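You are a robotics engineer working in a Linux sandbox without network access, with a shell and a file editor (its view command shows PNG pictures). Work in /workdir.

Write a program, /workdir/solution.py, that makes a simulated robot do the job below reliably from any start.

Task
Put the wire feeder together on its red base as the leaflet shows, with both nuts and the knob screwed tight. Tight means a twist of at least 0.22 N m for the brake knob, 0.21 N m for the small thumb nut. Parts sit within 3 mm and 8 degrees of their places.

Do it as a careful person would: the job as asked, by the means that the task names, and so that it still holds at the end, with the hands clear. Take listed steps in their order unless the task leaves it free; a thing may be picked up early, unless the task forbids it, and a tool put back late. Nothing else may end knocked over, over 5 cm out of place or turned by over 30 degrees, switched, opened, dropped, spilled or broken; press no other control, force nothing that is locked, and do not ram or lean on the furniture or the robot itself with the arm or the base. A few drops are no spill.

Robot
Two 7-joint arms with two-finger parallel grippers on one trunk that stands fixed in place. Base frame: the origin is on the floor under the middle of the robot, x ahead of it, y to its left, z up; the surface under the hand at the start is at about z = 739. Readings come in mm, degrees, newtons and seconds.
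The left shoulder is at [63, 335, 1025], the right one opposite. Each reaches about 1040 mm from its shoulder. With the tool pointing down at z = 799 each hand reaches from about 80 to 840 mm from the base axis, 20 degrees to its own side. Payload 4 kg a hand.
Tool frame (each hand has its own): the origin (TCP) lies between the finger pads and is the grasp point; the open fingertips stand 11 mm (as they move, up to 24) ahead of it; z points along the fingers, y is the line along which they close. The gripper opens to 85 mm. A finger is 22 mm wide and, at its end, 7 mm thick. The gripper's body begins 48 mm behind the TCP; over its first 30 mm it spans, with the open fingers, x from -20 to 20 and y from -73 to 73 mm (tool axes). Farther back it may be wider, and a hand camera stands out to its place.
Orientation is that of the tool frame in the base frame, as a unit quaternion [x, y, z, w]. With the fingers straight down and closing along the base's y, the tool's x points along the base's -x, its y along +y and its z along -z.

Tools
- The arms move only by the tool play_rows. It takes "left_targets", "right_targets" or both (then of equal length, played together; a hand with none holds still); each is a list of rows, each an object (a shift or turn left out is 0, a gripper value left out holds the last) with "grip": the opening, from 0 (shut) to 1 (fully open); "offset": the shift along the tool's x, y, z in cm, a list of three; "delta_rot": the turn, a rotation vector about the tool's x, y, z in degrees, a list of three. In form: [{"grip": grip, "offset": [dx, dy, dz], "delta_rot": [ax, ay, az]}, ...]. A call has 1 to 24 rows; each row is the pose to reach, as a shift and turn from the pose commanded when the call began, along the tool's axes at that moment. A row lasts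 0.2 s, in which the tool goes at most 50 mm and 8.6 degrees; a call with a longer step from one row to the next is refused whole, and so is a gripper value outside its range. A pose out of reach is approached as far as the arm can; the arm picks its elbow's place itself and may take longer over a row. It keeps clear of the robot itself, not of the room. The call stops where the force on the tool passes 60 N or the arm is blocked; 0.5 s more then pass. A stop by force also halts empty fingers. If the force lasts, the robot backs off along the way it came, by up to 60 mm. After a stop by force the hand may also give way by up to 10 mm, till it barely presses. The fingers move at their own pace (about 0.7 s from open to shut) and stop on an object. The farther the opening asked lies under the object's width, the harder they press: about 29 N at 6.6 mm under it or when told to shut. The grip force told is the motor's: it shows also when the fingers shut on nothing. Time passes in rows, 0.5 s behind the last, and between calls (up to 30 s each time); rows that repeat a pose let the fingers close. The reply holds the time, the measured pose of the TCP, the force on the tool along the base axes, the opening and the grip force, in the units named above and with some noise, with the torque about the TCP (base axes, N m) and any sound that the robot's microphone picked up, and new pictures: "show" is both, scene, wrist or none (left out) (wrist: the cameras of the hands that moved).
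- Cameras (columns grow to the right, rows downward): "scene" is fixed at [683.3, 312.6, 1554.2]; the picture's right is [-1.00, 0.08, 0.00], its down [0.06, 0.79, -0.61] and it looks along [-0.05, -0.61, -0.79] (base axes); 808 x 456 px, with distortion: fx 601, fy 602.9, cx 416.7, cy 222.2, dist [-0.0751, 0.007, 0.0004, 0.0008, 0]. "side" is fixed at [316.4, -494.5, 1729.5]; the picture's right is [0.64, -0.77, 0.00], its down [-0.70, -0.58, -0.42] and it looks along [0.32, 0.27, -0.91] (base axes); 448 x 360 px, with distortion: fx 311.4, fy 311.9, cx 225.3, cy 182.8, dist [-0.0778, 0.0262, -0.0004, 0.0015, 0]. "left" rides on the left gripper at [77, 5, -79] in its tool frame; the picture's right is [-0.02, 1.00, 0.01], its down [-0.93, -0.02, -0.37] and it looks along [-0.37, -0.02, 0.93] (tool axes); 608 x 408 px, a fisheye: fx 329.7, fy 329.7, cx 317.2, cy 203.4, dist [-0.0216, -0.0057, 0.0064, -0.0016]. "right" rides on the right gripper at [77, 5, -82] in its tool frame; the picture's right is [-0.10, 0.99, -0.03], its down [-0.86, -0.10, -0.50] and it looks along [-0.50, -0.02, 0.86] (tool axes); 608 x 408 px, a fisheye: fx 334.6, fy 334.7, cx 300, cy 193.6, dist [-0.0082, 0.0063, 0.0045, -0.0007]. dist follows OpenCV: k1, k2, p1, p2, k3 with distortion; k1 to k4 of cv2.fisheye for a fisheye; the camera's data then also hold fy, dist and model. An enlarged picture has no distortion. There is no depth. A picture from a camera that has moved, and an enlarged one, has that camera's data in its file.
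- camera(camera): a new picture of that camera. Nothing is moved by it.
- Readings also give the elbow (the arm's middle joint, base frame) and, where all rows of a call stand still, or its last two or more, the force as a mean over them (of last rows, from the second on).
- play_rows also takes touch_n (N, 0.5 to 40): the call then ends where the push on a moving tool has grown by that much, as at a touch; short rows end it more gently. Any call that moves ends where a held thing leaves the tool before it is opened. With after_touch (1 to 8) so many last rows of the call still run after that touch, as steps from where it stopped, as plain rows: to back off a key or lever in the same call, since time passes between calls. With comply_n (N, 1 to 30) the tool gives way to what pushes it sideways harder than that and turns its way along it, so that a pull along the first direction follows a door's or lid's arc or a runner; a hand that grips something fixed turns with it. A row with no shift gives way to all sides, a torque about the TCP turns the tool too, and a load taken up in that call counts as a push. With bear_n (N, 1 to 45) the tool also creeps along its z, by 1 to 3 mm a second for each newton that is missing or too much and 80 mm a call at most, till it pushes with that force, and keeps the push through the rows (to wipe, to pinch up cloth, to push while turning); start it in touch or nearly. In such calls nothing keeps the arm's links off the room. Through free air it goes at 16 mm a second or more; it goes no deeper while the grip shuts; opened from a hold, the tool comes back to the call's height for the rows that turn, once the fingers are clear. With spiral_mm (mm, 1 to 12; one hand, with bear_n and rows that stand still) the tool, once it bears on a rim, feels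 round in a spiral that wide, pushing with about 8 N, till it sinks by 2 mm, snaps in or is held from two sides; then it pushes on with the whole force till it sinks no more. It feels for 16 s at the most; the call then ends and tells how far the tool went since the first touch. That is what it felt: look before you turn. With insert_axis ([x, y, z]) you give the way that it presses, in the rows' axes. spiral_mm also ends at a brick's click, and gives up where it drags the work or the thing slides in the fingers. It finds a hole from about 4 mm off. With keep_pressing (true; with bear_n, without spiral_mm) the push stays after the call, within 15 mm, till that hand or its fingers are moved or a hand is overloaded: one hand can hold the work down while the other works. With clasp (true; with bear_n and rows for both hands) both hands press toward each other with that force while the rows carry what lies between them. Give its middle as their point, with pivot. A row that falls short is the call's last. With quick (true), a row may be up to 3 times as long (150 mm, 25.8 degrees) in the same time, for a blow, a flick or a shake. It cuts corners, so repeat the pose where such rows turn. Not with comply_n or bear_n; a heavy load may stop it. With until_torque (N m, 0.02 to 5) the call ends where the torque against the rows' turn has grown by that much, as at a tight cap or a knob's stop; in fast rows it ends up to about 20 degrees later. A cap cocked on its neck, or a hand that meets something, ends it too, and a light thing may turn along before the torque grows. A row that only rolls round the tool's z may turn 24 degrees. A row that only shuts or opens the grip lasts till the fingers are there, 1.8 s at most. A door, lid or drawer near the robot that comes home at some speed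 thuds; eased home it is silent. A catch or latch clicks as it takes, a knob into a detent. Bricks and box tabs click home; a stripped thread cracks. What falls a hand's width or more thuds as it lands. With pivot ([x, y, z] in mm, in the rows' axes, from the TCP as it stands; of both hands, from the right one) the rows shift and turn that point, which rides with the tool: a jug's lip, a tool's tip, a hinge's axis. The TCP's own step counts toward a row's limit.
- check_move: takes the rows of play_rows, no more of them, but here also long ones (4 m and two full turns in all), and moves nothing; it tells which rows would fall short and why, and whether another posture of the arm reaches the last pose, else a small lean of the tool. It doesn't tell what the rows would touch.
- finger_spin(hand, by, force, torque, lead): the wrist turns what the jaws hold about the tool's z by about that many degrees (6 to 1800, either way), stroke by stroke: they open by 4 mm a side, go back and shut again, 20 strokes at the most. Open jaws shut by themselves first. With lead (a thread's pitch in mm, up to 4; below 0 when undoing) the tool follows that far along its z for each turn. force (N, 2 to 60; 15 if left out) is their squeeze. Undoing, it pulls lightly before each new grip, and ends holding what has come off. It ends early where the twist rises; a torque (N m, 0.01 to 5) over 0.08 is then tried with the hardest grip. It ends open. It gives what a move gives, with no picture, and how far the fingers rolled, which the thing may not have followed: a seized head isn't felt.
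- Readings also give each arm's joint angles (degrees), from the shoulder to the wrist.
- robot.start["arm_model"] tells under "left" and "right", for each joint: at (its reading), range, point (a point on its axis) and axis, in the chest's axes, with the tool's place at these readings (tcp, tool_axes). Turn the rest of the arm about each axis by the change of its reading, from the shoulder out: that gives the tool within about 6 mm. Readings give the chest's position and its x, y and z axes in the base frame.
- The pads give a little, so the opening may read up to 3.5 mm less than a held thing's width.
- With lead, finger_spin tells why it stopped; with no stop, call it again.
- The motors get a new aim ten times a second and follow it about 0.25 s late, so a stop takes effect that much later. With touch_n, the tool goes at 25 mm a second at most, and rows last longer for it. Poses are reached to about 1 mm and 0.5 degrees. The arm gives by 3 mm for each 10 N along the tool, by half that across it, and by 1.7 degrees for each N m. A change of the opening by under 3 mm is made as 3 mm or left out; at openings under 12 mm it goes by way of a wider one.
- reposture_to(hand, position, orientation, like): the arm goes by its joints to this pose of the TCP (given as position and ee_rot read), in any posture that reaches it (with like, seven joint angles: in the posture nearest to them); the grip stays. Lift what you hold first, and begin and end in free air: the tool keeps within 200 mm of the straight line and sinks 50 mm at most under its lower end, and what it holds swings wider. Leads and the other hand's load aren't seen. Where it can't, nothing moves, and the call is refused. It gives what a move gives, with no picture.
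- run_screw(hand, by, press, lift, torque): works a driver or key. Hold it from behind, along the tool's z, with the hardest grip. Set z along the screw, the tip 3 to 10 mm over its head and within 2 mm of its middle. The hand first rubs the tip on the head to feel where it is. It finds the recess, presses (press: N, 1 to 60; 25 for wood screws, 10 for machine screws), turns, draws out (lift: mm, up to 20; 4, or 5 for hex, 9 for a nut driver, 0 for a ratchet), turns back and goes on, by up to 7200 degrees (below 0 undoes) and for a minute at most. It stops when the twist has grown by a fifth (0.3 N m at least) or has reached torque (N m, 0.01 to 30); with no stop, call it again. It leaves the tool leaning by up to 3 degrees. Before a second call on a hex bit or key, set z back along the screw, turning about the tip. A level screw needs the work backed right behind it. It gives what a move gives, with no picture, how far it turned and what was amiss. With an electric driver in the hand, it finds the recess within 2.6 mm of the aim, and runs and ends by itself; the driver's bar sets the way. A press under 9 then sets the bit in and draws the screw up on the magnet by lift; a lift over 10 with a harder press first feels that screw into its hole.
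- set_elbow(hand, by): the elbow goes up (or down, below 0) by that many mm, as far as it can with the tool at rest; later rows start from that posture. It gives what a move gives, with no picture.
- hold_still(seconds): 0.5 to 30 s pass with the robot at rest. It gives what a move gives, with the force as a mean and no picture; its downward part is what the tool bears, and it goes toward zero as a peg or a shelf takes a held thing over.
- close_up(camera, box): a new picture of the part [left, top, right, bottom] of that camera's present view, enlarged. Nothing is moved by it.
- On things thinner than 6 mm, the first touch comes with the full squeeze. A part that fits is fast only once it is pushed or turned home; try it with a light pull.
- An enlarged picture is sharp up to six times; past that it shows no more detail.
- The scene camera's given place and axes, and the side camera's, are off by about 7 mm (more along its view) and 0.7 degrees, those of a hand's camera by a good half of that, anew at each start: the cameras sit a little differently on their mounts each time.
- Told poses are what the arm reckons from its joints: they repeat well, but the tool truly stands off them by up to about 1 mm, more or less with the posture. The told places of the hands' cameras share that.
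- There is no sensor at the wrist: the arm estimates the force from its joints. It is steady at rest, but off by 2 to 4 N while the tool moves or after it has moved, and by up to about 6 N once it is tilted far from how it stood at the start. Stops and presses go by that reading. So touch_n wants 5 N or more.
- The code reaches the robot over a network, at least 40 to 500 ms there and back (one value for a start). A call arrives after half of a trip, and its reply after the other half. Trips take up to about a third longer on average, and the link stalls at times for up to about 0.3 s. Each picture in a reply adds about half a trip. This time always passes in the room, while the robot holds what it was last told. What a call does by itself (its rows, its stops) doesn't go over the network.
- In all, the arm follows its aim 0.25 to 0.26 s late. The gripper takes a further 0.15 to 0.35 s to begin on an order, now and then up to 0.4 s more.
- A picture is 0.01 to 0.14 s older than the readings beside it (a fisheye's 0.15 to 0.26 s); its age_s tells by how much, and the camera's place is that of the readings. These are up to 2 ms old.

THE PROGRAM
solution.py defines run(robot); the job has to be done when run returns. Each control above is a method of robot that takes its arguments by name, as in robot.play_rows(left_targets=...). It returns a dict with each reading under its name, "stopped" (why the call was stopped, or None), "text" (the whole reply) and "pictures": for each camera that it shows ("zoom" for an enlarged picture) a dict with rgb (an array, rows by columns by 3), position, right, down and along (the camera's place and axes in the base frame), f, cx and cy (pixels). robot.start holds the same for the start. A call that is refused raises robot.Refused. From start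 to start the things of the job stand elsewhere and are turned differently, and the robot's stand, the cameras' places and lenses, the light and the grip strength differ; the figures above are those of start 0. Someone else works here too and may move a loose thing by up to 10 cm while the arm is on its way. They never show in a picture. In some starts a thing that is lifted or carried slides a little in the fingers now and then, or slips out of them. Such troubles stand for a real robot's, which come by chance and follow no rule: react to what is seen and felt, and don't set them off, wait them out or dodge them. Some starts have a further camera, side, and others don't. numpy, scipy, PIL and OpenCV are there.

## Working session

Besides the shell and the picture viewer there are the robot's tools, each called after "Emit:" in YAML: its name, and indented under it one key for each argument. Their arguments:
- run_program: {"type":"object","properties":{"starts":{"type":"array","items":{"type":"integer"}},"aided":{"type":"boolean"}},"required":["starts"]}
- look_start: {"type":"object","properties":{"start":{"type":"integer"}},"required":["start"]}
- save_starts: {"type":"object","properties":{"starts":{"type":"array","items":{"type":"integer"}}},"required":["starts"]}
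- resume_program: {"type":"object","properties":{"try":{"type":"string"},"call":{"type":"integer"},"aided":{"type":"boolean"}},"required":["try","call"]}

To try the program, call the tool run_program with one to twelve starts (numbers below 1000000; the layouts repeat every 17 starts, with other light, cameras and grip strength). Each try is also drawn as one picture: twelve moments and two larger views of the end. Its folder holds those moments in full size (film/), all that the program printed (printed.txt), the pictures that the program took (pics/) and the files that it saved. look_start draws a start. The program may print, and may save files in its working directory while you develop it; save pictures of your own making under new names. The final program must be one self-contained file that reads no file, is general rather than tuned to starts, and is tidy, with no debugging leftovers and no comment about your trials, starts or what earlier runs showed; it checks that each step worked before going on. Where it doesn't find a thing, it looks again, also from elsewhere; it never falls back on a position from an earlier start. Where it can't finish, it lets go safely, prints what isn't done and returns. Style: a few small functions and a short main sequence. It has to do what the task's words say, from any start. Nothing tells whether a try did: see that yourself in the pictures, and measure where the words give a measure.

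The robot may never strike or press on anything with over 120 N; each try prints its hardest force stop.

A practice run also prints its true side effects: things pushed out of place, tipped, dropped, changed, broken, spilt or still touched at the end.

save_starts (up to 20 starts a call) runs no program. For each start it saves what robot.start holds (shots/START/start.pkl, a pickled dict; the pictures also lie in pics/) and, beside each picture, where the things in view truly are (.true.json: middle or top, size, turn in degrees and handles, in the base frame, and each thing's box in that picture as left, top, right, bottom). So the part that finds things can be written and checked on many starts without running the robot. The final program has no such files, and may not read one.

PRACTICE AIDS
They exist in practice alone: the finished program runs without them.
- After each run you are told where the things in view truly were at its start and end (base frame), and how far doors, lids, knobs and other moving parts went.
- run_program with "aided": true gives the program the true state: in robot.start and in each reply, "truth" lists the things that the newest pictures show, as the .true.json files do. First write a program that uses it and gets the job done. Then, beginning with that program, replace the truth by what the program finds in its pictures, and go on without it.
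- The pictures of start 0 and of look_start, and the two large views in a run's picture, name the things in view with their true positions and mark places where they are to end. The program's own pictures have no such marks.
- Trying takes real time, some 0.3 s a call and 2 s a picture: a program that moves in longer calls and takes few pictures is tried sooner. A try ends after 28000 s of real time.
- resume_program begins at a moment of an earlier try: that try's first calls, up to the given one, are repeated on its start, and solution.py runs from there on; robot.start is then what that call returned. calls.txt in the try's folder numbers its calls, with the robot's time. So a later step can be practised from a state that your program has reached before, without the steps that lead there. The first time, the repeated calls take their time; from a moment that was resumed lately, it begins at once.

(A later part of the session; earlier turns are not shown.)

```bash
cd /workdir && cat src/90_planning.py src/92_handling.py src/99_main.py
```

```text
# ---------------------------------------------------------------- choosing a grip

HOVER = 50.0
TILTS = (0, 10, -10, 20, -20, 28, 35, -35, 42, 48, -42, 55, 60, 64)


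@dataclass
class Hold:
    """A way to take a part. `load` is the part in the tool's frame once the fingers are shut."""
    T: np.ndarray
    opening: float
    width: float
    load: Part

    def tool(self, part_pose):
        return part_pose @ inv(self.load.T)

    @property
    def landing_tilt(self):
        """The tool's tilt that sets the part down on a face, as near upright as the wrist allows."""
        axis = self.load.T[:3, 0 if abs(self.load.T[1, 2]) > 0.7 else 2]
        tilts = wrapped(bearing((-axis[2], axis[0])) + np.array([0, 90, -90, 180]))
        return next(tilt for tilt in tilts if min(TILTS) - 1 < tilt < max(TILTS) + 1)

    @property
    def lands_way_up(self):
        return round((tool_pose((0, 0, 0), 0, self.landing_tilt) @ self.load.T)[2, 2])

    def leaves_room(self, part, obstacles):
        """Whether the shutting fingers keep the part off its neighbours."""
        before, after = (obstacles.distances(points, 5).min() for points in (part.points, moved(self.T, self.load.points)))
        return after > before - 0.5


def room_at(hand, obstacles, T, opening):
    """The free space for the hand as it comes straight down to T."""
    ends, shape = (T, lifted(T, HOVER)), hand_points(round(opening))
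    if any(hand.posture(end) is None for end in ends) or obstacles.room(T, shape[::7]) < 0:
        return -math.inf
    return min(obstacles.room(end, shape) for end in ends)


def grips(hand, part, tilts, makeshift):
    """All grips on a part with what speaks against each, the plainest first.

    Only a makeshift grip is higher than usual or off the middle, or shoves or turns the part as it shuts.
    """
    kind, normals = part.kind, unit(part.kind.normals @ part.T[:3, :3].T)
    sides = [(bearing(n) + 90, -math.degrees(math.asin(n[2]))) for n in normals if abs(n[2]) < 0.65]
    depth = kind.half[2] * norm(part.T[:3, 2]) - kind.toe if part.way_up == 1 else 2
    depths, offsets, shoves, skews = [depth], [0], [0], [0]
    if makeshift:
        depths = {min(depth, kind.half[2] - 3, most) for most in (7 - kind.half[2], depth)} if part.way_up == 1 else depths
        offsets = (0, -45, 45) if kind.half[0] > 60 else offsets
        shoves, skews = ((0, -10, 10), skews) if kind.round and part.way_up else (shoves, range(-40, 41, 8))
    options = np.array([(*side, *rest) for side, *rest in itertools.product(sides, tilts, depths, offsets, shoves, skews, (14, 8))])
    flaws = abs(wrapped(options - (hand.outward(part.T[:, 3]), 0, 0, depth, 0, 0, 0, 14))) / (60, 8, 15, 8, 30, 5, 8, 2.5)
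    return sorted(zip(flaws.sum(1) + flaws[:, 0] * flaws[:, 2], options.tolist()))


def hold_by(part, heading, bank, tilt, depth, offset, shove, skew, play):
    points = part.points
    square = tool_pose(moved(part.T, (offset, 0, 0)), heading) @ pose(turn=(bank, 0, 0)) @ pose((0, 0, depth))
    shut, shoved = (square @ pose((0, shove, 0), (0, 0, turn)) for turn in (skew, skew / 2))
    between, width = moved(inv(shut), points), np.ptp(points @ square[:3, 1])
    height = square[2, 3] - points[:, 2].min()
    corner = np.sign(tilt) * np.clip(11 - (height - 1.5) / max(abs(math.sin(math.radians(tilt))), 1e-6), 0, 11)
    lean = pose(turn=(0, tilt, 0)) @ pose((corner, 0, -fingertip(width)))
    opening = 2 * abs(between[abs(between[:, 0]) < 14, 1]).max() + play
    return Hold(shut @ lean, opening, width, Part(part.kind, inv(shut @ lean) @ shoved @ inv(square) @ part.T))


def holds(hand, obstacles, part, tilts, makeshift=False, righting=0):
    """The ways to grip a part by which it can be turned so many quarters toward upright, the best first."""
    found = []
    for flaws, grip in grips(hand, part, tilts, makeshift):
        while found and found[-1][0] >= AMPLE - flaws:
            yield found.pop()[1]
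        hold = hold_by(part, *grip)
        if hold.opening > FULLY_OPEN or hold.lands_way_up < part.way_up + righting:
            continue
        room = room_at(hand, obstacles, hold.T, hold.opening)
        if room >= SCANT and hold.leaves_room(part, obstacles):
            found = sorted(found + [(room - flaws, hold)], key=lambda item: item[0])
    yield from (hold for _, hold in reversed(found))


def over_base(bench, kind):
    """How far over its seat a part clears everything on the base."""
    return (82 - kind.seat) * bench.scale


def seating(bench, hold, seat):
    """Of the turns in which the part fits its seat, the best for the hand; None if it can manage none."""
    hand, kind, obstacles, found = bench.hand, hold.load.kind, bench.obstacles(), []
    turns = (0,) if kind.holes else (0, 180)
    if kind.round:
        turns = bearing(bench.base[:, 0]) - bearing(hold.tool(bench.base @ seat)[:, 0]) + np.arange(0, 360, 15)
    for turn in turns:
        T = hold.tool(bench.base @ seat @ pose(turn=(0, 0, turn)))
        if hand.posture(T) is not None and hand.posture(lifted(T, over_base(bench, kind))) is not None:
            room, roll = obstacles.room(T, hand_points(round(hold.width + 4))), hand.posture(T)[6]
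            found.append((-abs(roll - STROKE / 2) if kind.turns else min(room, 6) - abs(roll) / 120, turn))
    return seat @ pose(turn=(0, 0, max(found)[1])) if found else None


def direct_hold(bench, obstacles, part, seat):
    upright = holds(bench.hand, obstacles, part, [0]) if part.upright else []
    return next((hold for hold in itertools.islice(upright, 8) if seating(bench, hold, seat) is not None), None)


def free_spots(bench, obstacles, hold):
    """A few roomy places on the table for a held part, well within reach and not far out of its way."""
    spots = block(np.arange(max(bench.front, 400), 750, 10), np.arange(-650, 200, 10), [bench.table + 10])
    spots = spots[abs(norm(spots[:, :2] - bench.hand.shoulder[:2], axis=1) - 560) < 120]
    spots = spots[bench.off_plate(spots) & (norm(spots - hold.T[:3, 3], axis=1) > 45)]
    detour = norm(spots - hold.T[:3, 3], axis=1) + norm(spots - bench.base[:3, 3], axis=1)
    room = obstacles.distances(spots, hold.load.kind.half.max() + 55) - 0.05 * detour
    for _ in range(10):
        best = spots[room.argmax()]
        room[norm(spots - best, axis=1) < 60] = -math.inf
        yield best[:2]


def set_downs(bench, obstacles, hold):
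    """Poses in which a held part can be set down."""
    shape = np.concatenate([hold.load.points, finger_blocks(hold.width)[0] + (0, 0, 1)])
    for turn, spot in itertools.product((0, -20, 20, -45, 45, -80, 80, -120, 120), free_spots(bench, obstacles, hold)):
        T = tool_pose((0, 0, 0), bench.hand.outward(spot) + turn, hold.landing_tilt)
        T = nudged(T, (*(spot - (T @ hold.load.T)[:2, 3]), bench.table + 0.3 - moved(T, shape)[:, 2].min()))
        placed = Part(hold.load.kind, T @ hold.load.T)
        if room_at(bench.hand, obstacles, T, hold.opening) > 8 and obstacles.distances(placed.points, 30).min() > 20:
            yield placed


def turn_over(bench, obstacles, part):
    """A hold, and a pose to set the part down in, that turn it a quarter toward upright; None if there are none."""
    for hold in itertools.islice(holds(bench.hand, obstacles, part, TILTS, righting=1), 6 * (part.way_up < 1)):
        for placed in set_downs(bench, obstacles, hold):
            return hold, placed
    return None


def next_move(bench, part, seat):
    """How to take the part, and where to set it down for a better grip (None if it can go straight to its seat)."""
    obstacles = bench.obstacles(without=part)
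    if hold := direct_hold(bench, obstacles, part, seat):
        return hold, None
    if move := turn_over(bench, obstacles, part):
        return move
    for hold in itertools.islice(holds(bench.hand, obstacles, part, TILTS, makeshift=True), 6):
        for placed in set_downs(bench, obstacles, hold):
            if direct_hold(bench, obstacles, placed, seat) or turn_over(bench, obstacles, placed):
                return hold, placed
    bench.false_leads.append(part.T)
    raise Setback(f"the hand cannot get at the {part.kind.name}")


# ---------------------------------------------------------------- handling the parts

STROKE = 120


def check_grip(bench):
    if not bench.holding:
        raise Setback(f"the {bench.hold.load.kind.name} is not in the fingers")


def check_load(bench):
    """Sees how far the part has slid in the fingers, and that it is still held straight."""
    hand, load = bench.hand, bench.hold.load
    view = hand.look(moved(hand.aim, load.points), 14)
    check_grip(bench)
    T, support = fit_outlines([view], load.kind.outlines, lambda x: view.tool @ nudged(load.T, (0, *x)), (0.3, 3), (32, 16, 8, 5))
    if support.mean() > 0.6:
        load.T = inv(view.tool) @ T
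    if support.mean() <= 0.6 or load.top < fingertip(hand.width) - 1.5:
        raise Setback(f"the {load.kind.name} lies badly in the fingers")


def take(bench, part, hold):
    hand = bench.hand
    hand.glide_to(lifted(hold.T, part.top - part.bottom + 5), step=5, touch_n=12)
    if not hand.stopped:
        hand.glide_to(hold.T, step=4, rest=1, touch_n=12)
    if apart(hand.T, hold.T) > 2.5:
        raise Setback(f"the fingers met something over the {part.kind.name}")
    hand.grip(0)
    bench.loose.remove(part)
    bench.hold = hold
    check_grip(bench)
    hand.glide_to(lifted(hold.T, HOVER if part.bottom < bench.table + 2 else 1.5 * HOVER), step=5, touch_n=12)
    check_grip(bench)
    if hand.stopped:
        hand.glide_to(hold.T, step=4, touch_n=12)
        let_go(bench, 7, HOVER)
        raise Setback(f"the {part.kind.name} is caught on something")


def let_go(bench, play, rise):
    bench.hand.grip(bench.hand.width + play)
    bench.hold = None
    bench.hand.glide_to(lifted(bench.hand.aim, rise), step=12)


def set_down(bench, placed):
    T = bench.hold.tool(placed.T)
    bench.travel(lifted(T, HOVER))
    check_grip(bench)
    bench.hand.glide_to(lifted(T, 8), step=5, touch_n=12)
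    bench.hand.glide_to(T, step=2, rest=1, touch_n=8)
    let_go(bench, 10, HOVER)
    placed.T = lifted(placed.T, bench.table - placed.bottom)
    bench.loose.append(placed)


def fetch(bench, part, seat):
    """Gets the part into the hand so that it can go on its seat, by way of the table if need be."""
    settled = False
    for _ in range(14):
        hold, stopover = next_move(bench, part, seat)
        bench.travel(lifted(hold.T, HOVER), hold.opening)
        if not settled:
            settled = bench.inspect(part)
            continue
        take(bench, part, hold)
        if stopover is None:
            return
        set_down(bench, stopover)
        part, settled = stopover, False
    raise Setback(f"no good grip on the {part.kind.name}")


def hover_over(bench, seat):
    """Brings the held part over its seat, and returns the tool's pose for the seat itself."""
    for _ in range(2):
        place = seating(bench, bench.hold, seat)
        if place is None:
            raise Setback("the seat is out of reach")
        bench.travel(lifted(bench.hold.tool(bench.base @ place), over_base(bench, bench.hold.load.kind)))
        check_grip(bench)
        if bench.check_base(seat):
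            check_load(bench)
            return bench.hold.tool(bench.base @ place)
        bench.survey()
    raise Setback("the base is not where it was seen")


def put_on(bench, seat):
    """Lowers the held part to its seat, or to the start of its thread; returns the tool's height for the seat."""
    hand, kind = bench.hand, bench.hold.load.kind
    for _ in range(2):
        T = hover_over(bench, seat)
        home = T[2, 3]
        hand.glide_to(lifted(T, (kind.mouth - kind.seat) * bench.scale + 4), step=8, rest=4)
        for _ in range(8):
            before = hand.T[2, 3]
            hand.level_to(home - 1.2, step=1.2, rest=2, touch_n=7)
            check_grip(bench)
            if hand.T[2, 3] < home + kind.ride * bench.scale:
                return home
            if hand.T[2, 3] > before - 1 and not hand.feel_for_hole():
                break
        hand.level_to(home + over_base(bench, kind), step=5)
    raise Setback(f"the {kind.name} does not go on")


def rolling(angle, rows, sink=0.0):
    return [{"offset": [0, 0, round(sink * k / rows / 10, 2)], "delta_rot": [0, 0, round(angle * k / rows, 1)]}
            for k in range(1, rows + 1)]


def regrip(bench, heading, z):
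    """Opens the fingers, rolls back to the heading at height z, and shuts them with the hardest grip."""
    hand = bench.hand
    back = rolling(wrapped(bearing(hand.aim[:, 0]) - heading), 7, hand.aim[2, 3] - z)
    hand.play([{"grip": (bench.hold.width + 8) / FULLY_OPEN}] + back + [{**back[-1], "grip": 0}])
    check_grip(bench)


def run_down(bench, home):
    """Turns the held part stroke by stroke, and follows it down its thread."""
    hand, kind = bench.hand, bench.hold.load.kind
    heading, z = bearing(hand.aim[:, 0]), hand.T[2, 3] if kind.pitch else home
    for _ in range(kind.turns * 360 // STROKE):
        z = max(z - kind.pitch * STROKE / 360, home)
        hand.play(rolling(STROKE, 6, hand.aim[2, 3] - z))
        regrip(bench, heading, z)


def tighten(bench, home):
    """True once the nut or knob has stood the asked twist again and again."""
    hand, heading, firm = bench.hand, bearing(bench.hand.aim[:, 0]), 0
    for _ in range(24):
        hand.play(rolling(STROKE, 20), until_torque=bench.hold.load.kind.twist)
        firm += hand.stopped is not None
        if firm == 5:
            return True
        regrip(bench, heading, home)
    return False


def sits(bench, kind, seat):
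    """Whether a part that was let go is seen down on its seat."""
    bench.check_base(seat)
    part = Part(kind, bench.base @ seat)
    view = bench.hand.look(part.points, 18)
    T, support = fit_outlines([view], kind.outlines, lambda x: lifted(part.T, x[0]), (3,), (24, 12, 6))
    return support.max() + colour_likeness([view], part) > 0.8 and T[2, 3] < part.T[2, 3] + 3


def fit_part(bench, kind, place):
    """Puts one part on the base; False if it was screwed on but can't be shown to be home and tight."""
    parts = [part for part in bench.loose if part.kind is kind]
    if not parts:
        raise Setback(f"no {kind.name} is in sight")
    seat = pose((*place, kind.seat + kind.half[2]))
    fetch(bench, min(parts, key=lambda part: (bench.off_plate(part.points).all(), norm(part.T[:3, 3] - bench.hand.shoulder))), seat)
    home = put_on(bench, seat)
    if kind.turns:
        run_down(bench, home)
    else:
        bench.correct_level(bench.hand.T[2, 3] - home)
    tight = not kind.twist or tighten(bench, home)
    let_go(bench, 7, over_base(bench, kind))
    seated = sits(bench, kind, seat)
    if not seated and not kind.pitch:
        raise Setback(f"the {kind.name} is not seen on its seat")
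    bench.fitted.append(Part(kind, seat))
    return tight and seated


# ---------------------------------------------------------------- the job

ATTEMPTS = 8


def free_hand(bench):
    """Draws the hand up after a setback; what it still holds is set down on the table."""
    hand = bench.hand
    if not bench.holding:
        bench.hold = None
    hand.level_to(max(hand.aim[2, 3], TABLE_GUESS + 120), step=5, touch_n=15)
    if bench.hold:
        placed = next(set_downs(bench, bench.obstacles(), bench.hold), None)
        if placed is None:
            raise Setback("there is no room to set it down")
        set_down(bench, placed)


def persist(bench, kind, place):
    """One step of the leaflet, begun anew with a fresh look after each setback."""
    for attempt in range(ATTEMPTS):
        try:
            if attempt or bench.base is None:
                mishap = bench.hand.T[:3, 3]
                free_hand(bench)
                bench.survey(variant=attempt // 2)
                if lacks(bench.loose + bench.fitted, kind):
                    bench.hunt(kind, mishap)
            return fit_part(bench, kind, place)
        except Setback as setback:
            print(f"Setback: {setback}.")
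    raise Setback(f"the {kind.name} could not be fitted")


def withdraw(bench):
    hand = bench.hand
    with contextlib.suppress(Setback):
        free_hand(bench)
    if bench.holding:
        hand.level_to(TABLE_GUESS, step=5, touch_n=8)
        let_go(bench, 10, 2 * HOVER)
    with contextlib.suppress(Setback):
        bench.retire()


def run(robot):
    bench = Bench(Hand(robot, "right"))
    not_done = [(kind, place) for kind in LEAFLET for place in kind.places]
    try:
        Hand(robot, "left").park()
        for step in list(not_done):
            if persist(bench, *step):
                not_done.remove(step)
    except Setback as setback:
        print(f"Giving up: {setback}.")
    withdraw(bench)
    print("Not done: " + ", ".join(kind.name for kind, _ in not_done) if not_done else "The feeder is put together and tight.")
```

```bash
cd /workdir && cat dev/dbg.py dev/mess.py dev/lg.py; cat /tmp/cfg.py; cat dev/build.sh
```

```text
# ================= DEBUG WRAPPERS (development only)
import time as _time, traceback as _tb, pickle as _pk
np.set_printoptions(suppress=True, linewidth=220, precision=2)
_S = {"n": 0, "t": 0, "log": None, "truth": None, "sup": None}
def _log(*a):
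    if _S["log"] is None: _S["log"] = open("log.txt", "w")
    print(f"c{_S['n']} z{len(_LOOKS) - 1}", *" ".join(map(str, a)).replace("[ ", "[").split(" "), file=_S["log"], flush=True) if "Traceback" in str(a) else print(f"c{_S['n']} z{len(_LOOKS) - 1}", " ".join(" ".join(map(str, a)).split()).replace("[ ", "[").replace(" ]", "]"), file=_S["log"], flush=True)
def _rv(T): return Rotation.from_matrix(T[:3, :3] / norm(T[:3, 0])).as_rotvec(degrees=True)
class _Robot:
    def __init__(s, r): s._r = r; s.start = r.start; s.Refused = r.Refused
    def __getattr__(s, name):
        f = getattr(s._r, name)
        def g(**k):
            try: rep = f(**k)
            except s.Refused as e:
                _log("REFUSED", name, str(e)[:300], _S["rep"]["right_joint angles"], np.array(k.get("like", [])), np.array(k.get("position", []))); raise
            _S["n"] += 1; _S["t"] = rep.get("time", _S["t"]); _S["rep"] = {**_S.get("rep", {}), **rep}
            if rep.get("truth"): _S["truth"] = rep["truth"]
            if rep.get("stopped"): _log("   stop:", name, str(rep["stopped"])[:160], np.array(rep["right_position"]), np.array(rep["right_wrist_force"]))
            for line in rep["text"].splitlines():
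                if "sound" in line.lower() or "heard" in line.lower(): _log("   SOUND", line[:160])
            b = _S.get("bench")
            if b is not None and hasattr(b, "walls") and "right_elbow" in rep:
                d = b.walls[0] @ (*rep["right_elbow"][:2], 1)
                if d < _S.get("elbow", 110) - 5: _S["elbow"] = d; _log("   ELBOW near wall", round(d), rep["right_elbow"], rep["right_joint angles"])
            return rep
        return g
def _safe(f, *a):
    try: return f and f(*a)
    except Exception as e: _log("hook error", repr(e))
def _wrap(owner, name, after=None, before=None):
    f = owner[name] if isinstance(owner, dict) else getattr(owner, name)
    def g(*a, **k):
        pre = _safe(before, *a); r = f(*a, **k)
        try:
            if after: after(r, pre, *a)
        except Exception as e: _log("hook error", name, repr(e))
        return r
    owner.__setitem__(name, g) if isinstance(owner, dict) else setattr(owner, name, g)
_G = globals()
_wrap(_G, "fit_outlines", lambda r, p, *a, **k: (_S.__setitem__("sup", r[1]), _S.setdefault("sups", []).append(r[1])))
_wrap(Bench, "__init__", lambda r, p, b, *a: _S.__setitem__("bench", b))
_wrap(Bench, "survey", lambda r, p, b, *a: _log("survey base", b.base[:3, 3], round(bearing(b.base[:, 0]), 2), round(b.scale, 4), "parts",
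      " ".join(f"{q.kind.name.split()[-1]}({q.T[0,3]:.0f},{q.T[1,3]:.0f}){'' if q.way_up == 1 else '!'}{'' if q.bottom < b.table + 2 else f'^{q.bottom - b.table:.0f}'}" for q in sorted(b.loose, key=lambda q: LEAFLET.index(q.kind)))))
def _pre_inspect(b, q): _S["sups"] = []; return q.T.copy()
_wrap(Bench, "inspect", lambda r, p, b, q: _log("  inspect", q.T[:2, 3], "moved", (q.T - p)[:2, 3], "up", q.way_up, "sup", *sorted(_S["sups"], key=lambda s: -s.mean())[:1], r), _pre_inspect)
_wrap(Bench, "check_base", lambda r, p, b, *a: _log("  base d", (b.base - p)[:2, 3], round(bearing(b.base[:, 0]) - bearing(p[:, 0]), 2), "sup", _S["sup"], r), lambda b, *a: b.base.copy())
_wrap(_G, "check_load", lambda r, p, b: _log("  load d", (b.hold.load.T - p)[:3, 3], _rv(b.hold.load.T @ inv(p)), "sup", _S["sup"], "w", round(b.hand.width - b.hold.width, 1), r), lambda b: b.hold.load.T.copy())
_wrap(_G, "take", None, lambda b, q, h: _log("  take tilt", round(math.degrees(math.asin(h.T[2, 0]))), "bank", round(math.degrees(math.asin(h.T[2, 1]))), "open", round(h.opening - h.width, 1), "q", b.hand.posture(h.T).round()))
_wrap(_G, "set_down", None, lambda b, q: _log("  set_down", q.T[:3, 3], q.way_up))
_wrap(_G, "put_on", lambda r, p, b, *a: _log("  put_on: over seat", round(b.hand.T[2, 3] - r, 2)))
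_wrap(_G, "regrip", None, lambda b, *a: _log("    stroke", _S["rep"]["right_ft_torque"][2], "z", round(b.hand.T[2, 3], 1), "F", _S["rep"]["right_wrist_force"], "w", b.hand.width, _S["rep"]["right_gripper_force"], "q", b.hand.joints))
_wrap(_G, "tighten", lambda r, p, *a: _log("  screwed", r, "calls", _S["n"] - p, "grip", _S["rep"]["right_gripper_force"]), lambda *a: _S["n"])
_wrap(_G, "fit_outlines", lambda r, p, *a, **k: _S.__setitem__("fitT", r[0]))
_wrap(_G, "sits", lambda r, p, b, k, seat: _log("  height", np.round(_S["fitT"][2, 3] - (b.base @ seat)[2, 3], 2), "sup", _S["sup"], r))
_wrap(_G, "fit_part", None, lambda b, k, pl: _log(k.name.upper(), pl))
def _pre_hunt(b, k, m): _S["hunt"] = LEAFLET.index(k); _save_state(b, k, None); _log("hunt", k.name, "strangers", *(f"{w:.2f}({p[0]:.0f},{p[1]:.0f})" for w, p in b.strangers[:4]))
_wrap(Bench, "hunt", None, _pre_hunt)
def _searched(r, n, b, k, spot):
    m, q = (best_first(r) or [(0, None)])[0]
    _log("  search", spot[:2].round(), len(_LOOKS) - n, "views:", *((round(m, 2), q.T[:2, 3].round(), "up", round(q.bottom - b.table, 1), "lean", round(math.degrees(math.acos(unit(q.T[:3, 2])[2])))) if q else ()))
_wrap(Bench, "search", _searched, lambda *a: len(_LOOKS))
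_Sinit = Setback.__init__
Setback.__init__ = lambda s, m: (_log("SETBACK", m, *_S.get("sups", [])[-2:]), _Sinit(s, m))[1]
def _near(p, r=12):
    t = _S["rep"].get("truth") or []; t = t["things"] if isinstance(t, dict) else t
    return [x for x in t if norm(np.array(x["centre"]) - p) < r and x["name"] != "feeder base"]
def _true_load(r, p, b):
    for x in _near(moved(b.hand.T, p[:3, 3]), 15): _log(".true load", moved(inv(b.hand.T), x["centre"]) - p[:3, 3], "tilt", x["tilt"])
_wrap(_G, "check_load", _true_load, lambda b: b.hold.load.T.copy())
_LOOKS = []
def _glide(r, p, h, T, *a, **k):
    import sys
    _log(".glide", sys._getframe(2).f_code.co_name, "off", (h.T - T)[:3, 3], "rot", _rv(h.T @ inv(T)), "F", _S["rep"]["right_wrist_force"], "q3", h.joints[2])
_wrap(Hand, "glide_to", _glide)
def _save_state(b, k, pl):
    pk = lambda L: [(LEAFLET.index(q.kind), q.T) for q in L]
    d = dict(b.__dict__, loose=pk(b.loose), fitted=pk(b.fitted), hold=None, views=None, chart=None, clutter=None if b.clutter is None else np.float16(b.clutter[::2, ::2]), hand={a: v for a, v in b.hand.__dict__.items() if a != "robot"})
    if b.base is not None: d["others"] = b.others.astype(np.float32); _pk.dump(d, open(f"state{_S['n']}.pkl", "wb"))
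_wrap(_G, "fit_part", None, _save_state)
def _note_look(v, p, h, *a):
    import sys
    f = sys._getframe(2); b = _S["bench"]; L = f.f_locals
    pk = lambda q: (LEAFLET.index(q.kind), q.T.copy()) if q is not None else None
    _LOOKS.append(dict(why=f.f_code.co_name, call=_S["n"], width=h.width, correction=h.correction, tint=h.tint, doubt=h.doubt, base=b.base, part=pk(L.get("part")), spot=L.get("spot"), hunt=_S.get("hunt"), loose=[pk(q) for q in b.loose], seat=L.get("seat"),
                       load=pk(b.hold.load) if b.hold else None, fitted=[pk(q) for q in b.fitted], truth=_S["rep"].get("truth")))
_wrap(Hand, "look", _note_look)
_run = run
def run(robot):
    t0 = _time.process_time()
    _pk.dump(robot.start, open("start.pkl", "wb"))
    try: _run(_Robot(robot))
    except Exception: _log("CRASH", _tb.format_exc()); print(_tb.format_exc()[-300:])
    b = _S.get("bench")
    if b is not None and b.base is not None: _pk.dump((b.base, b.hand.correction), open("cal.pkl", "wb"))
    _pk.dump(_LOOKS, open("looks.pkl", "wb"))
    _log("END cpu", round(_time.process_time() - t0), "fitted", len(b.fitted) if b else None)
    print("fitted", len(b.fitted), "calls", _S["n"], "time", _S["t"])

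# ---- development only: lays parts on other faces / lets them fall, to practise the recovery
_fit = fit_part; _messed = set(); _rng = None
class _Hold(Hold): landing_tilt = 0
def _turn(bench, part, want):
    for _ in range(2):
        ob = bench.obstacles(without=part); move = None
        for hold in holds(bench.hand, ob, part, (55, 48, -35, -42)):
            t = math.degrees(math.asin(hold.T[2, 0])); hold = _Hold(**hold.__dict__); hold.landing_tilt = tilt = t - math.copysign(90, t)
            if round((tool_pose((0, 0, 0), 0, tilt) @ hold.load.T)[2, 2]) == want:
                placed = next(set_downs(bench, ob, hold), None)
                if placed: move = hold, placed; break
        if not move: return None
        bench.travel(lifted(hold.T, HOVER), hold.opening)
        if _ == 0: bench.inspect(part)
    take(bench, part, hold); set_down(bench, placed); return placed
def fit_part(bench, kind, place):
    global _rng
    _rng = _rng or np.random.default_rng(int(bench.base[0, 3] * 1000))
    parts = [p for p in bench.loose if p.kind is kind]
    if (kind, place) not in _messed and parts:
        _messed.add((kind, place)); part = min(parts, key=lambda p: norm(p.T[:3, 3] - bench.hand.shoulder))
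        if _rng.random() < _P[LEAFLET.index(kind)]:
            how = _rng.choice([h for h in _HOW if h in ("base", "toss") or (h == "side" and len(kind.faces) > 1) or (h == "over" and (kind.collar or not kind.holes))] or [None])
            if how: _log("MESS", how, kind.name)
            if how in ("base", "toss"):
                seat = pose((*place, kind.seat + kind.half[2])); fetch(bench, part, seat)
                if how == "base":
                    xy = _rng.uniform((-130, -60), (130, 60)); _log("MESS at", xy)
                    T = lifted(bench.hold.tool(bench.base @ seating(bench, bench.hold, seat)), over_base(bench, kind))
                    bench.travel(nudged(T, bench.base[:3, :2] @ (xy - place)))
                else: bench.hand.glide_to(lifted(bench.hand.aim, 25) @ pose(turn=(*_rng.uniform(-15, 15, 2), 0)))
                bench.hand.grip(85); bench.hold = None; raise Setback("mess")
            elif how:
                part = _turn(bench, part, 0)
                if part and how == "over": _turn(bench, part, -1)
                raise Setback("mess")
    return _fit(bench, kind, place)
# notable lines of logs
import sys,glob,re
num=lambda s:[float(x) for x in re.findall(r'-?\d+\.?\d*',s)]
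for d in sorted(sum((glob.glob('/workdir/runs/'+a) for a in sys.argv[1:]),[]),key=lambda d:(d.split('_start')[0],int(d.split('start')[1]))):
    print('==',d.split('/')[-1]); head=''
    for l in open(d+'/log.txt'):
        l=l.rstrip(); w=l.split(' ',2)[-1]; B=[num(x) for x in re.findall(r'\[([^\]]*)\]',w)]
        if re.match(r'[A-Z ]+ \(',w): head=w.split(' (')[0].split()[-1]; continue
        ok=False
        if w.startswith('inspect'): ok='up 1' in w and w.endswith('True') and max(sum(b)/len(b) for b in B[2:])>0.66
        if w.startswith('take'): ok=abs(num(w)[0])<45
        if w.startswith('base d'): ok=max(map(abs,B[0]))<1.6 and B[1][0]>0.7
        if w.startswith('load d'): ok=max(map(abs,B[0]+B[1]))<1.5 and B[2][0]>0.55
        if w.startswith('height'): ok=abs(num(w)[0])<2.2 and max(B[-1])>0.55
        if w.startswith('put_on'): ok=abs(num(w)[0])<1 or head in('NUT','KNOB')
        if w.startswith(('stroke','set_down','survey','.')): ok=True
        if w.startswith('stop') and head in('NUT','KNOB') and ('changed by as much' in w or 'torque grew' in w or 'sank' in w): ok=True
        if not re.match(r'c\d+ z',l): ok=not re.match(r'\w*(Error|Refused|Stop)',l)
        if not ok: print(' ',head,l.replace('the force on the tool changed by as much as was asked; the commanded pose now lies on the row\'s line, as far along as the tool g','TOUCH').replace('play_rows stopped in ','').replace(' (right hand)','').replace('; the commanded pose is now the measured one','').replace('it sank and bears again, or is held from two sides','SANK')[:150])
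_P=[.45,.45,.8,1,1,.7,1,.5,1]; _HOW=["over","base","base"]; ATTEMPTS=5
#!/bin/sh
# usage: build.sh [extra files appended after src]
cd /workdir; cat src/*.py > dev/sol.py; cat src/*.py "$@" > solution.py
```

```bash
cd /workdir && python3 dev/lg.py '035*start31'; cat runs/035_start31/printed.txt | tail -30
```

```text
== 035_start31
  BUSH c83 z23 MESS base brass bush
  BUSH c91 z24 MESS at [121.39 27.55]
  BUSH c93 z24 SETBACK mess [0.62 0.46] [0.62]
  BUSH c138 z38 hunt brass bush strangers 0.09(244,-194) 0.08(164,-384) 0.08(192,-201) 0.08(201,-160)
  BUSH c153 z43 search [617. -309.] 5 views: 0.87 [645. -326.] up 10.5 lean 5
  BUSH c199 z53 MESS base brass bush
  BUSH c207 z54 MESS at [-12.29 49.38]
  BUSH c209 z54 SETBACK mess [0.57] [0.56]
  BUSH c276 z73 MESS base brass bush
  BUSH c280 z74 inspect [803.48 -246.64] moved [4.48 -3.64] up 0 sup [0.95] False
  BUSH c284 z75 inspect [803.78 -246.5] moved [0.31 0.13] up 0 sup [0.98] True
  BUSH c284 z75 take tilt 48 bank 0 open 14.0 q [16. 60. 0. 89. -60. -25. 37.]
  BUSH c288 z75 REFUSED reposture_to it found no way there; nothing moved [16.5, 53.8, 2.0, 90.1, -69.2, -21.2, 46.4] [-1.36 48.81 0. 76.24 -2.89 50.89 -18.8
  BUSH c303 z76 MESS at [-2.83 -8.15]
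  BUSH c305 z76 SETBACK mess [0.58 0.55] [0.58]
  BUSH c350 z90 hunt brass bush strangers 0.09(206,-162) 0.09(192,-201) 0.08(242,-198) 0.08(164,-384)
  BUSH c365 z95 search [620. -200.] 5 views: 0.91 [612. -197.] up 11.0 lean 0
  BUSH c381 z97 inspect [508.62 -357.89] moved [2.68 -7.89] up 1 sup [0.92 0.79] False
  BUSH c386 z98 stop: row 5: TOUCHo [509.1 -357.2 770.2] [-1.7 -2. 3.7]
  BUSH c386 z98 SETBACK the fingers met something over the brass bush [0.57] [0.62]
  BUSH c454 z117 MESS base roller
  BUSH c462 z118 MESS at [57.04 -38.99]
  BUSH c464 z118 SETBACK mess [0.56 0.1] [0.58 0.34]
  BUSH c509 z132 hunt roller strangers 0.25(506,-344) 0.08(164,-384) 0.08(244,-194) 0.08(192,-201)
  BUSH c524 z137 search [506. -344.] 5 views: 0.58 [505. -342.] up -2.8 lean 10
  BUSH c539 z142 search [617. -309.] 5 views: 0.8 [577. -258.] up 11.4 lean 2
  BUSH c554 z147 search [620. -200.] 5 views: 0.95 [577. -258.] up 10.4 lean 0
  ROLLER c575 z152 MESS base roller
  ROLLER c583 z153 MESS at [-8.93 22.04]
  ROLLER c585 z153 SETBACK mess [0.5 0.3] [0.49 0.42]
  ROLLER c630 z167 hunt roller strangers 0.24(506,-344) 0.09(192,-201) 0.09(244,-194) 0.07(244,-104)
  ROLLER c645 z172 search [506. -344.] 5 views:
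  ROLLER c660 z177 search [620. -200.] 5 views: 0.64 [623. -150.] up 3.3 lean 97
  ROLLER c675 z182 search [623. -91.] 5 views: 0.57 [623. -152.] up 3.9 lean 84
  ROLLER c690 z187 search [617. -309.] 5 views: 0.65 [618. -326.] up 2.6 lean 88
  ROLLER c705 z192 search [501. -78.] 5 views: 0.37 [566. -106.] up 3.7 lean 118
  ROLLER c721 z197 search [837. -105.] 5 views: 0.92 [833. -105.] up -1.7 lean 90
  ROLLER c746 z203 inspect [834.21 -103.76] moved [1.69 1.28] up 0 sup [0.95 0.98] True
  ROLLER c746 z203 SETBACK the hand cannot get at the roller [0.95 0.98] [0.35]
  ROLLER c791 z217 hunt roller strangers 0.25(506,-344) 0.08(244,-194) 0.08(164,-384) 0.08(195,-202)
  ROLLER c806 z222 search [506. -344.] 5 views: 0.53 [505. -344.] up -2.2 lean 8
  ROLLER c823 z227 search [819. -104.] 5 views: 0.91 [833. -105.] up -1.6 lean 90
  ROLLER c827 z228 inspect [833.83 -103.55] moved [1.21 1.28] up 0 sup [0.97 0.95] True
  ROLLER c827 z228 SETBACK the hand cannot get at the roller [0.97 0.95] [0.4]
  ROLLER c872 z242 hunt roller strangers 0.25(506,-344) 0.16(1242,434) 0.15(1299,-699) 0.15(1208,430)
  ROLLER c887 z247 search [506. -344.] 5 views: 0.49 [504. -344.] up -3.3 lean 10
  ROLLER c904 z252 search [819. -103.] 5 views: 0.94 [832. -104.] up -0.5 lean 91
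  ROLLER c908 z253 inspect [831.66 -104.37] moved [0.13 0.08] up 0 sup [0.87] True
  ROLLER c924 z254 inspect [508.9 -92.72] moved [2.96 7.28] up 0 sup [1. 0.88] False
  ROLLER c930 z255 inspect [508.64 -94.14] moved [-0.26 -1.43] up 0 sup [0.81] True
  ROLLER c946 z256 inspect [467.21 -122.3] moved [1.27 -2.3] up 0 sup [1. 0.98] True
  ROLLER c951 z256 REFUSED reposture_to it found no way there; nothing moved [39.9, 39.2, 0.7, 100.8, 25.2, 41.0, -52.9] [49.92 39.31 0. 110.29 83.33 2.91 -132
  ROLLER c953 z256 REFUSED reposture_to it found no way there; nothing moved [50.8, 39.2, 1.2, 110.2, 77.4, 2.6, -126.9] [60.26 49.54 0. 120.86 -82.83 -53.23 1
  ROLLER c1025 z267 MESS base roller
  ROLLER c1046 z269 MESS at [-74.51 56.97]
  ROLLER c1048 z269 SETBACK mess [0.5 0.7] [0.44 0.46]
  GUIDE c1130 z291 stop: row 11: TOUCH [621.5 -151.1 797.3] [-1.9 -2.1 2.7]
  GUIDE c1137 z293 MESS over wire guide
  GUIDE c1141 z294 take tilt 48 bank 0 open 14.0 q [-3. 53. 0. 110. -8. -31. 3.]
  GUIDE c1152 z294 SETBACK mess [0.72] [0.4]
  GUIDE c1197 z308 hunt wire guide strangers 0.24(501,-417) 0.24(506,-344) 0.13(876,-462) 0.08(244,-194)
  GUIDE c1212 z313 search [501. -417.] 5 views: 0.89 [501. -429.] up -1.3 lean 88
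  GUIDE c1216 z314 inspect [504.06 -430.57] moved [3.38 -1.51] up 0 sup [1.] True
  GUIDE c1229 z315 inspect [545.92 -420.44] moved [-0.02 -0.44] up 0 sup [0.99] True
  GUIDE c1263 z320 MESS base cover
  GUIDE c1271 z321 MESS at [99.14 -18.45]
  GUIDE c1273 z321 SETBACK mess [1. 0.94 0.94] [1. 0.02 0.18]
  COVER c1322 z336 inspect [556.21 -346.47] moved [-2.72 7.21] up 1 sup [0.54 0.82 0.54] False
  COVER c1325 z337 inspect [556.44 -349.66] moved [0.23 -3.19] up 1 sup [0.6 0.54 0.82] True
  COVER c1355 z342 MESS base thumb nut
  COVER c1378 z344 MESS at [105.66 -43.21]
  COVER c1380 z344 SETBACK mess [0.47 0.18 0.28] [0.51 0.16 0.38]
  COVER c1425 z358 hunt thumb nut strangers 0.20(501,-350) 0.11(879,-465) 0.08(242,-198) 0.08(520,10)
  COVER c1440 z363 search [501. -350.] 5 views: 0.87 [513. -331.] up 1.7 lean 94
  NUT c1444 z364 inspect [514.14 -332.01] moved [1.06 -1.11] up 0 sup [0.99 0.59] True
  NUT c1450 z364 stop: reposture_to stopped: the arm was blocked (upper arm on something outside) [595.9 -437.9 800.3] [3.3 10.8 4.4]
  NUT c1450 z364 ELBOW near wall 61 [294.9, -492.0, 1333.9] [-33.5, 42.9, -18.0, 104.1, -17.8, 18.9, 25.6]
  NUT c1450 z364 SETBACK the arm was stopped: stopped: the arm was blocked (upper arm on something outside) [0.86 0.18 0.47] [0.53 0.4 0.33]
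  NUT c1451 z364 stop: row 1: the arm was blocked (upper arm on something outside) [602.7 -420.9 805.] [14.3 38.5 19.4]
  NUT c1451 z364 ELBOW near wall 54 [292.9, -499.0, 1331.9] [-34.8, 43.5, -20.7, 104.0, -18.1, 18.6, 30.6]
  NUT c1452 z364 stop: reposture_to stopped: the arm was blocked (upper arm on something outside) [634.2 -316.7 854.8] [-4. 4.1 -8.]
  NUT c1452 z364 SETBACK the arm was stopped: stopped: the arm was blocked (upper arm on something outside) [0.86 0.18 0.47] [0.53 0.4 0.33]
  NUT c1453 z364 SOUND heard: thud
  NUT c1454 z364 SETBACK the thumb nut is not in the fingers [0.86 0.18 0.47] [0.53 0.4 0.33]
  NUT c1500 z378 SETBACK the thumb nut is not where it was seen [0.33] [0.2 0.53 0.33]
  NUT c1500 z378 SETBACK the thumb nut could not be fitted [0.33] [0.2 0.53 0.33]
  NUT c1502 z378 END cpu 781 fitted 13
Setback: mess.
Setback: mess.
Setback: mess.
Setback: the fingers met something over the brass bush.
Setback: mess.
Setback: mess.
Setback: the hand cannot get at the roller.
Setback: the hand cannot get at the roller.
Setback: mess.
Setback: mess.
Setback: mess.
Setback: mess.
Setback: the arm was stopped: stopped (right hand): the arm was blocked (upper arm on something outside); the commanded pose is now the measured one.
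Setback: the arm was stopped: stopped (right hand): the arm was blocked (upper arm on something outside); the commanded pose is now the measured one.
Setback: the thumb nut is not in the fingers.
Setback: the thumb nut is not where it was seen.
Giving up: the thumb nut could not be fitted.
Not done: thumb nut, thumb nut, cork ring, spool, pressure ring, brake knob
fitted 13 calls 1502 time 3501.8
```

```bash
cd /workdir && awk '{split($1,a,"c"); if (a[2]>=360 && a[2]<=465) print}' runs/035_start31/log.txt | cut -c1-330; echo ......;  awk '{split($1,a,"c"); if (a[2]>=1440 && a[2]<=1456) print}' runs/035_start31/log.txt | cut -c1-250
```

```text
c365 z95 search [620. -200.] 5 views: 0.91 [612. -197.] up 11.0 lean 0
c365 z95 BRASS BUSH (77.3, 11.5)
c369 z96 inspect [612.55 -197.33] moved [0.31 -0.67] up 1 sup [0.96 0.81] True
c369 z96 take tilt 0 bank 0 open 34.0 q [12. 51. 0. 81. -0. 49. -34.]
c370 z96 .glide take off [0.34 -0.16 -0.2] rot [0.26 0.26 0.02] F [-1.9, -2.0, 2.3] q3 0.9
c371 z96 .glide take off [0.14 -0.16 -0.49] rot [0.26 0.26 0.02] F [-1.4, -2.3, 0.6] q3 0.9
c373 z96 .glide take off [0.34 0.24 0.61] rot [0.24 0.14 0.02] F [-1.8, -0.8, -0.3] q3 1.1
c373 z96 set_down [505.94 -350. 741.89] 1
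c375 z96 .glide set_down off [-0.24 -0.3 -0.47] rot [-0.11 -0.2 -0.07] F [-1.5, -0.3, 1.2] q3 -0.2
c376 z96 .glide set_down off [-0.04 -0.2 0.13] rot [-0.11 -0.2 -0.07] F [-1.7, -0.4, 2.9] q3 -0.1
c378 z96 .glide let_go off [-0.56 -0.4 0.33] rot [-0.12 -0.32 -0.07] F [-0.4, -0.2, 1.3] q3 -0.2
c381 z97 inspect [508.62 -357.89] moved [2.68 -7.89] up 1 sup [0.92 0.79] False
c384 z98 inspect [508.95 -357.57] moved [0.33 0.32] up 1 sup [0.93 0.81] True
c384 z98 take tilt 0 bank 0 open 14.0 q [-4. 42. 0. 106. 0. 32. -3.]
c385 z98 .glide take off [-0.25 -0.13 -0.26] rot [-0.01 -0.11 0.09] F [-0.9, -1.4, 3.4] q3 0.6
c386 z98 stop: play_rows stopped in row 5 (right hand): the force on the tool changed by as much as was asked; the commanded pose now lies on the row's line, as far along as the tool go [509.1 -357.2 770.2] [-1.7 -2. 3.7]
c386 z98 .glide take off [0.15 0.37 7.43] rot [0.34 -0.13 0.21] F [-1.7, -2.0, 3.7] q3 0.2
c386 z98 SETBACK the fingers met something over the brass bush [0.57] [0.62]
c387 z98 .glide level_to off [0.2 -0.2 -0.8] rot [-0.01 -0.23 -0.] F [-1.3, 0.4, -0.2] q3 0.4
c431 z112 survey base [619.97 -200.08 736.4] -91.7 1.0394 parts bush(509,-358) roller(642,-426) roller(503,-81) roller(556,86) roller(863,93) roller(879,-474) guide(514,12) guide(735,-391) cover(729,-199) nut(573,39) nut(607,-547) ring(790,-68) spool(758,22) ring(534,-269) knob(514,-190)
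c431 z112 BRASS BUSH (77.3, 11.5)
c435 z113 inspect [508.5 -357.19] moved [-0.5 0.81] up 1 sup [0.95 0.81] True
c436 z113 take tilt 0 bank 0 open 14.0 q [-3. 42. 0. 106. -0. 32. -71.]
c437 z113 .glide take off [0.9 -0.11 0.34] rot [-0.09 0.07 -0.17] F [-1.2, -1.4, 2.4] q3 2.2
c438 z113 .glide take off [0.3 -0.11 0.03] rot [-0.18 0.14 -0.17] F [-0.8, -0.3, 2.4] q3 2.2
c440 z113 .glide take off [-0. -0.41 0.33] rot [-0.18 0.14 -0.01] F [-1.9, -0.5, 0.5] q3 1.1
c443 z114 base d [0.36 0.] -0.05 sup [0.94 0.47 0.55 0.9 0.93 0.98 0.98] True
c445 z115 load d [0. 0.86 -0.63] [0. -0. 0.] sup [0.91 0.95] w -0.2 None
c445 z115 .true load [1.5 0.07 -0.87] tilt 0
c446 z115 .glide put_on off [0.44 0.1 0.58] rot [-0.23 0. 0.03] F [-1.2, -0.1, 1.3] q3 -0.1
c448 z115 .glide glide_to off [0.33 -0.44 1.86] rot [-0.11 0. 0.08] F [-1.4, -2.5, 5.1] q3 -0.1
c448 z115 .glide level_to off [0.33 -0.44 1.86] rot [-0.11 0. 0.08] F [-1.4, -2.5, 5.1] q3 -0.1
c448 z115 put_on: over seat 0.66
c450 z115 .glide let_go off [0.33 -0.44 -0.14] rot [-0.11 0. 0.08] F [-1.0, -1.7, 0.3] q3 -0.1
c452 z116 base d [0.08 -0.01] 0.02 sup [0.92 0.41 0.57 0.82 0.97 0.92 0.94 0.98 0.98 0.77] True
c454 z117 height -0.89 sup [0.88 0.74] True
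c454 z117 MESS base roller
c458 z118 inspect [503.42 -81.88] moved [0.42 -0.88] up 1 sup [1. 0.98] True
c458 z118 take tilt 0 bank 0 open 14.0 q [29. 46. 0. 93. 0. 40. -2.]
c459 z118 .glide take off [-0.02 -0.02 0.] rot [-0.05 0.22 0.] F [-1.5, -0.5, 3.1] q3 0.1
c460 z118 .glide take off [0.08 0.38 -0.22] rot [-0.05 0.22 0.] F [-0.8, -0.4, 1.5] q3 0.1
c462 z118 .glide take off [-0.02 0.18 0.18] rot [-0.05 0.22 0.] F [-0.9, -0.7, 0.8] q3 -0.1
c462 z118 MESS at [57.04 -38.99]
c464 z118 SETBACK mess [0.56 0.1] [0.58 0.34]
c465 z118 .glide level_to off [-0.13 0.24 0.] rot [0.01 -0.11 -0.07] F [-0.5, -0.7, 0.1] q3 -0.3
......
c1440 z363 search [501. -350.] 5 views: 0.87 [513. -331.] up 1.7 lean 94
c1440 z363 THUMB NUT (-14.7, -22.0)
c1444 z364 inspect [514.14 -332.01] moved [1.06 -1.11] up 0 sup [0.99 0.59] True
c1444 z364 take tilt -34 bank -10 open 14.0 q [-14. 61. 0. 70. -20. 80. -7.]
c1445 z364 .glide take off [-0.22 -0.02 0.03] rot [-0.01 -0.05 0.27] F [-2.8, -0.4, 1.5] q3 -0.4
c1446 z364 .glide take off [0.58 0.28 2.15] rot [-0.07 -0.13 0.14] F [-2.9, -0.5, 3.7] q3 -0.4
c1448 z364 .glide take off [-0.32 -0.12 0.25] rot [-0.26 -0.17 -0.06] F [-2.8, -0.5, -0.4] q3 -0.4
c1448 z364 set_down [685.94 -410. 746.66] 1
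c1450 z364 stop: reposture_to stopped (right hand): the arm was blocked (upper arm on something outside); the commanded pose is now the measured one [595.9 -437.9 800.3] [3.3 10.8 4.4]
c1450 z364 ELBOW near wall 61 [294.9, -492.0, 1333.9] [-33.5, 42.9, -18.0, 104.1, -17.8, 18.9, 25.6]
c1450 z364 SETBACK the arm was stopped: stopped (right hand): the arm was blocked (upper arm on something outside); the commanded pose is now the measured one [0.86 0.18 0.47] [0.53 0.4 0.33]
c1451 z364 stop: play_rows stopped in row 1 (right hand): the arm was blocked (upper arm on something outside); the commanded pose is now the measured one [602.7 -420.9 805.] [14.3 38.5 19.4]
c1451 z364 ELBOW near wall 54 [292.9, -499.0, 1331.9] [-34.8, 43.5, -20.7, 104.0, -18.1, 18.6, 30.6]
c1451 z364 .glide level_to off [6.8 17. -54.] rot [-0.35 -1.94 4.77] F [14.3, 38.5, 19.4] q3 -20.7
c1451 z364 set_down [685.94 -410. 746.66] 1
c1452 z364 stop: reposture_to stopped (right hand): the arm was blocked (upper arm on something outside); the commanded pose is now the measured one [634.2 -316.7 854.8] [-4. 4.1 -8.]
c1452 z364 SETBACK the arm was stopped: stopped (right hand): the arm was blocked (upper arm on something outside); the commanded pose is now the measured one [0.86 0.18 0.47] [0.53 0.4 0.33]
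c1453 z364 SOUND heard: thud
c1453 z364 .glide level_to off [26.8 34.9 51.4] rot [-6.56 -15.52 16.14] F [-2.4, -1.0, -2.2] q3 -40.0
c1453 z364 set_down [685.94 -410. 746.66] 1
c1454 z364 SETBACK the thumb nut is not in the fingers [0.86 0.18 0.47] [0.53 0.4 0.33]
c1455 z364 .glide level_to off [-0.12 0.44 0.1] rot [-0.18 -0.14 -0.18] F [-2.7, -0.4, -1.5] q3 -3.0
```

```bash
cd /workdir && cat dev/off.py dev/t_ov.py; grep -h "ELBOW" runs/*/log.txt | awk '{print $6}' | sort -n | head -20; grep -l "ELBOW near wall [5-8][0-9] " runs/*/log.txt
```

```text
import sys,glob,json,pickle,time; sys.path.insert(0,'/workdir/dev')
from sol import *; from mont import mont; from truth import truth
from PIL import Image
np.set_printoptions(suppress=True,linewidth=220,precision=2)
def pic(f):
    c=json.load(open(f[:-4]+'.json')); c['rgb']=np.array(Image.open(f).convert('RGB')); return c
class Fake:
    def __init__(s,n): s.start=pickle.load(open(f'/workdir/shots/{n}/start.pkl','rb'))
def bgr(a): return np.clip(a,0,255).astype(np.uint8)[...,::-1].copy()
def draw(v,T,solids,im=None,col=(255,255,0)):
    im=bgr(v.rgb*(0.6+0.4*v.clear[...,None])) if im is None else im
    for s in [s for s in solids if not turned_away(T,s,v.eye)]:
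        for p in v.pixels(moved(T,v.outline(T,s)[0])): cv2.circle(im,(int(p[0]+.5),int(p[1]+.5)),1,col,-1)
    return im
def small(im,k): return cv2.resize(im,None,fx=k,fy=k,interpolation=cv2.INTER_AREA)
class Run:
    def __init__(s,d):
        s.d=d; s.start=pickle.load(open(d+'/start.pkl','rb')); s.hand=Hand(s,'right'); s.files=sorted(glob.glob(d+'/pics/*zoom*.png'))
    def views(s,a=0,b=None): return [View(s.hand,pic(f)) for f in s.files[a:b]]
def rv(T): return Rotation.from_matrix(T[:3,:3]/norm(T[:3,0])).as_rotvec(degrees=True)
def load(s):
    r=Run(f'/workdir/data/{s}'); V=r.views(); base,r.hand.correction=pickle.load(open(r.d+'/cal.pkl','rb')); r.hand.doubt=0.7
    t=np.median([v.rgb[::8,::8] for v in V[14:19]],(0,1,2)); r.hand.tint=t/t.max()
    return r.hand,base,V
import sol,os
def bench_of(s,fresh=False):
    hand,base,V=load(s); b=Bench(hand); f=f'/workdir/data/bench{s}.pkl'
    if fresh or not os.path.exists(f):
        sol.scan_table=lambda *a:V[:14]; sol.find_base=lambda *a:0; sol.calibrate=lambda *a:base
        hand.park=lambda:0; hand.grip=lambda w:0
        b.survey(); d=dict(b.__dict__); d.pop('hand'); d.pop('views'); d['loose']=[(LEAFLET.index(p.kind),p.T) for p in b.loose]; pickle.dump(d,open(f,'wb'))
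    b.__dict__.update(pickle.load(open(f,'rb'))); b.loose=[Part(LEAFLET[i],T) for i,T in b.loose]
    return b
def looks(d,why=None):
    r=Run(d); L=pickle.load(open(d+'/looks.pkl','rb')); out=[]
    files=sorted(r.files,key=lambda f:int(os.path.basename(f).split('_')[0]))
    for i,(l,f) in enumerate(zip(L,files)):
        if why is None or l['why']==why or (not isinstance(why,str) and i in why):
            h=Hand(r,'right'); h.width,h.correction,h.tint,h.doubt=l['width'],l['correction'],l['tint'],l['doubt']
            mk=lambda q:Part(LEAFLET[q[0]],q[1].copy()) if q else None
            l=dict(l,i=i,view=View(h,pic(f)),hand=h,part=mk(l['part']),load=mk(l['load']),fitted=[mk(q) for q in l['fitted']],file=f); yield l
def surveys(d):
    """lists of look dicts, one per survey; all with the calibrated camera"""
    d=glob.glob('/workdir/runs/'+d.replace('s','_start'))[0]; L=pickle.load(open(d+'/looks.pkl','rb')); G=[]
    for i,l in enumerate(L):
        if l['why']=='scan_table':
            if i==0 or L[i-1]['why']!='scan_table' or len(G[-1])==14: G.append([])
            G[-1].append(i)
    for g in G:
        LL=list(looks(d,g))
        for l in LL: l['hand'].correction,l['hand'].tint=L[-1]['correction'],L[-1]['tint']; l['base']=l['base'] if l['base'] is not None else L[19]['base']
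        yield LL
def state(d,call):
    """the bench as saved last before this call"""
    f=max((f for f in glob.glob(d+'/state*.pkl') if int(f.split('state')[-1][:-4])<=call),key=lambda f:int(f.split('state')[-1][:-4])); S=pickle.load(open(f,'rb'))
    h=Hand.__new__(Hand); h.__dict__.update(S.pop('hand')); b=Bench(h); b.__dict__.update(S); b.loose,b.fitted=([Part(LEAFLET[i],T) for i,T in L] for L in (b.loose,b.fitted)); return b
# overlays: t_ov.py cols scale RUN:idx,idx ...   (scale<0: no overlay)
import sys; sys.path.insert(0,'/workdir/dev')
from off import *
ims=[]; k=float(sys.argv[2])
for a in sys.argv[3:]:
  r,ix=a.split(':'); r=r.replace('s','_start')
  for l in looks('/workdir/runs/'+r,list(map(int,ix.split(',')))):
    v=l['view']; im=bgr(v.rgb*(0.7+0.3*v.clear[...,None]))
    if k>0:
        if l['load']: draw(v,v.tool@l['load'].T,[s for s,_ in l['load'].kind.outlines],im,(255,0,255))
        if l['part']: draw(v,l['part'].T,[s for s,_ in l['part'].kind.outlines],im,(0,0,255) if l['why']=='inspect' else (0,255,0))
        if l['base'] is not None: draw(v,l['base'],[s for s,_ in BASE_OUTLINES],im,(255,255,0))
    im=small(im,abs(k)*608/max(im.shape)); cv2.putText(im,f"{a.split(':')[0]}:{l['i']} {l['why'][:10]}",(2,12),0,0.4,(0,255,255),1); ims.append(im)
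cv2.imwrite('/workdir/view/a.png',mont(ims,int(sys.argv[1])))
54
60
61
66
70
72
77
80
80
82
85
87
88
89
90
100
runs/020_start24/log.txt
runs/026_start32/log.txt
runs/026_start33/log.txt
runs/026_start43/log.txt
runs/026_start45/log.txt
runs/031_start41/log.txt
runs/035_start31/log.txt
```

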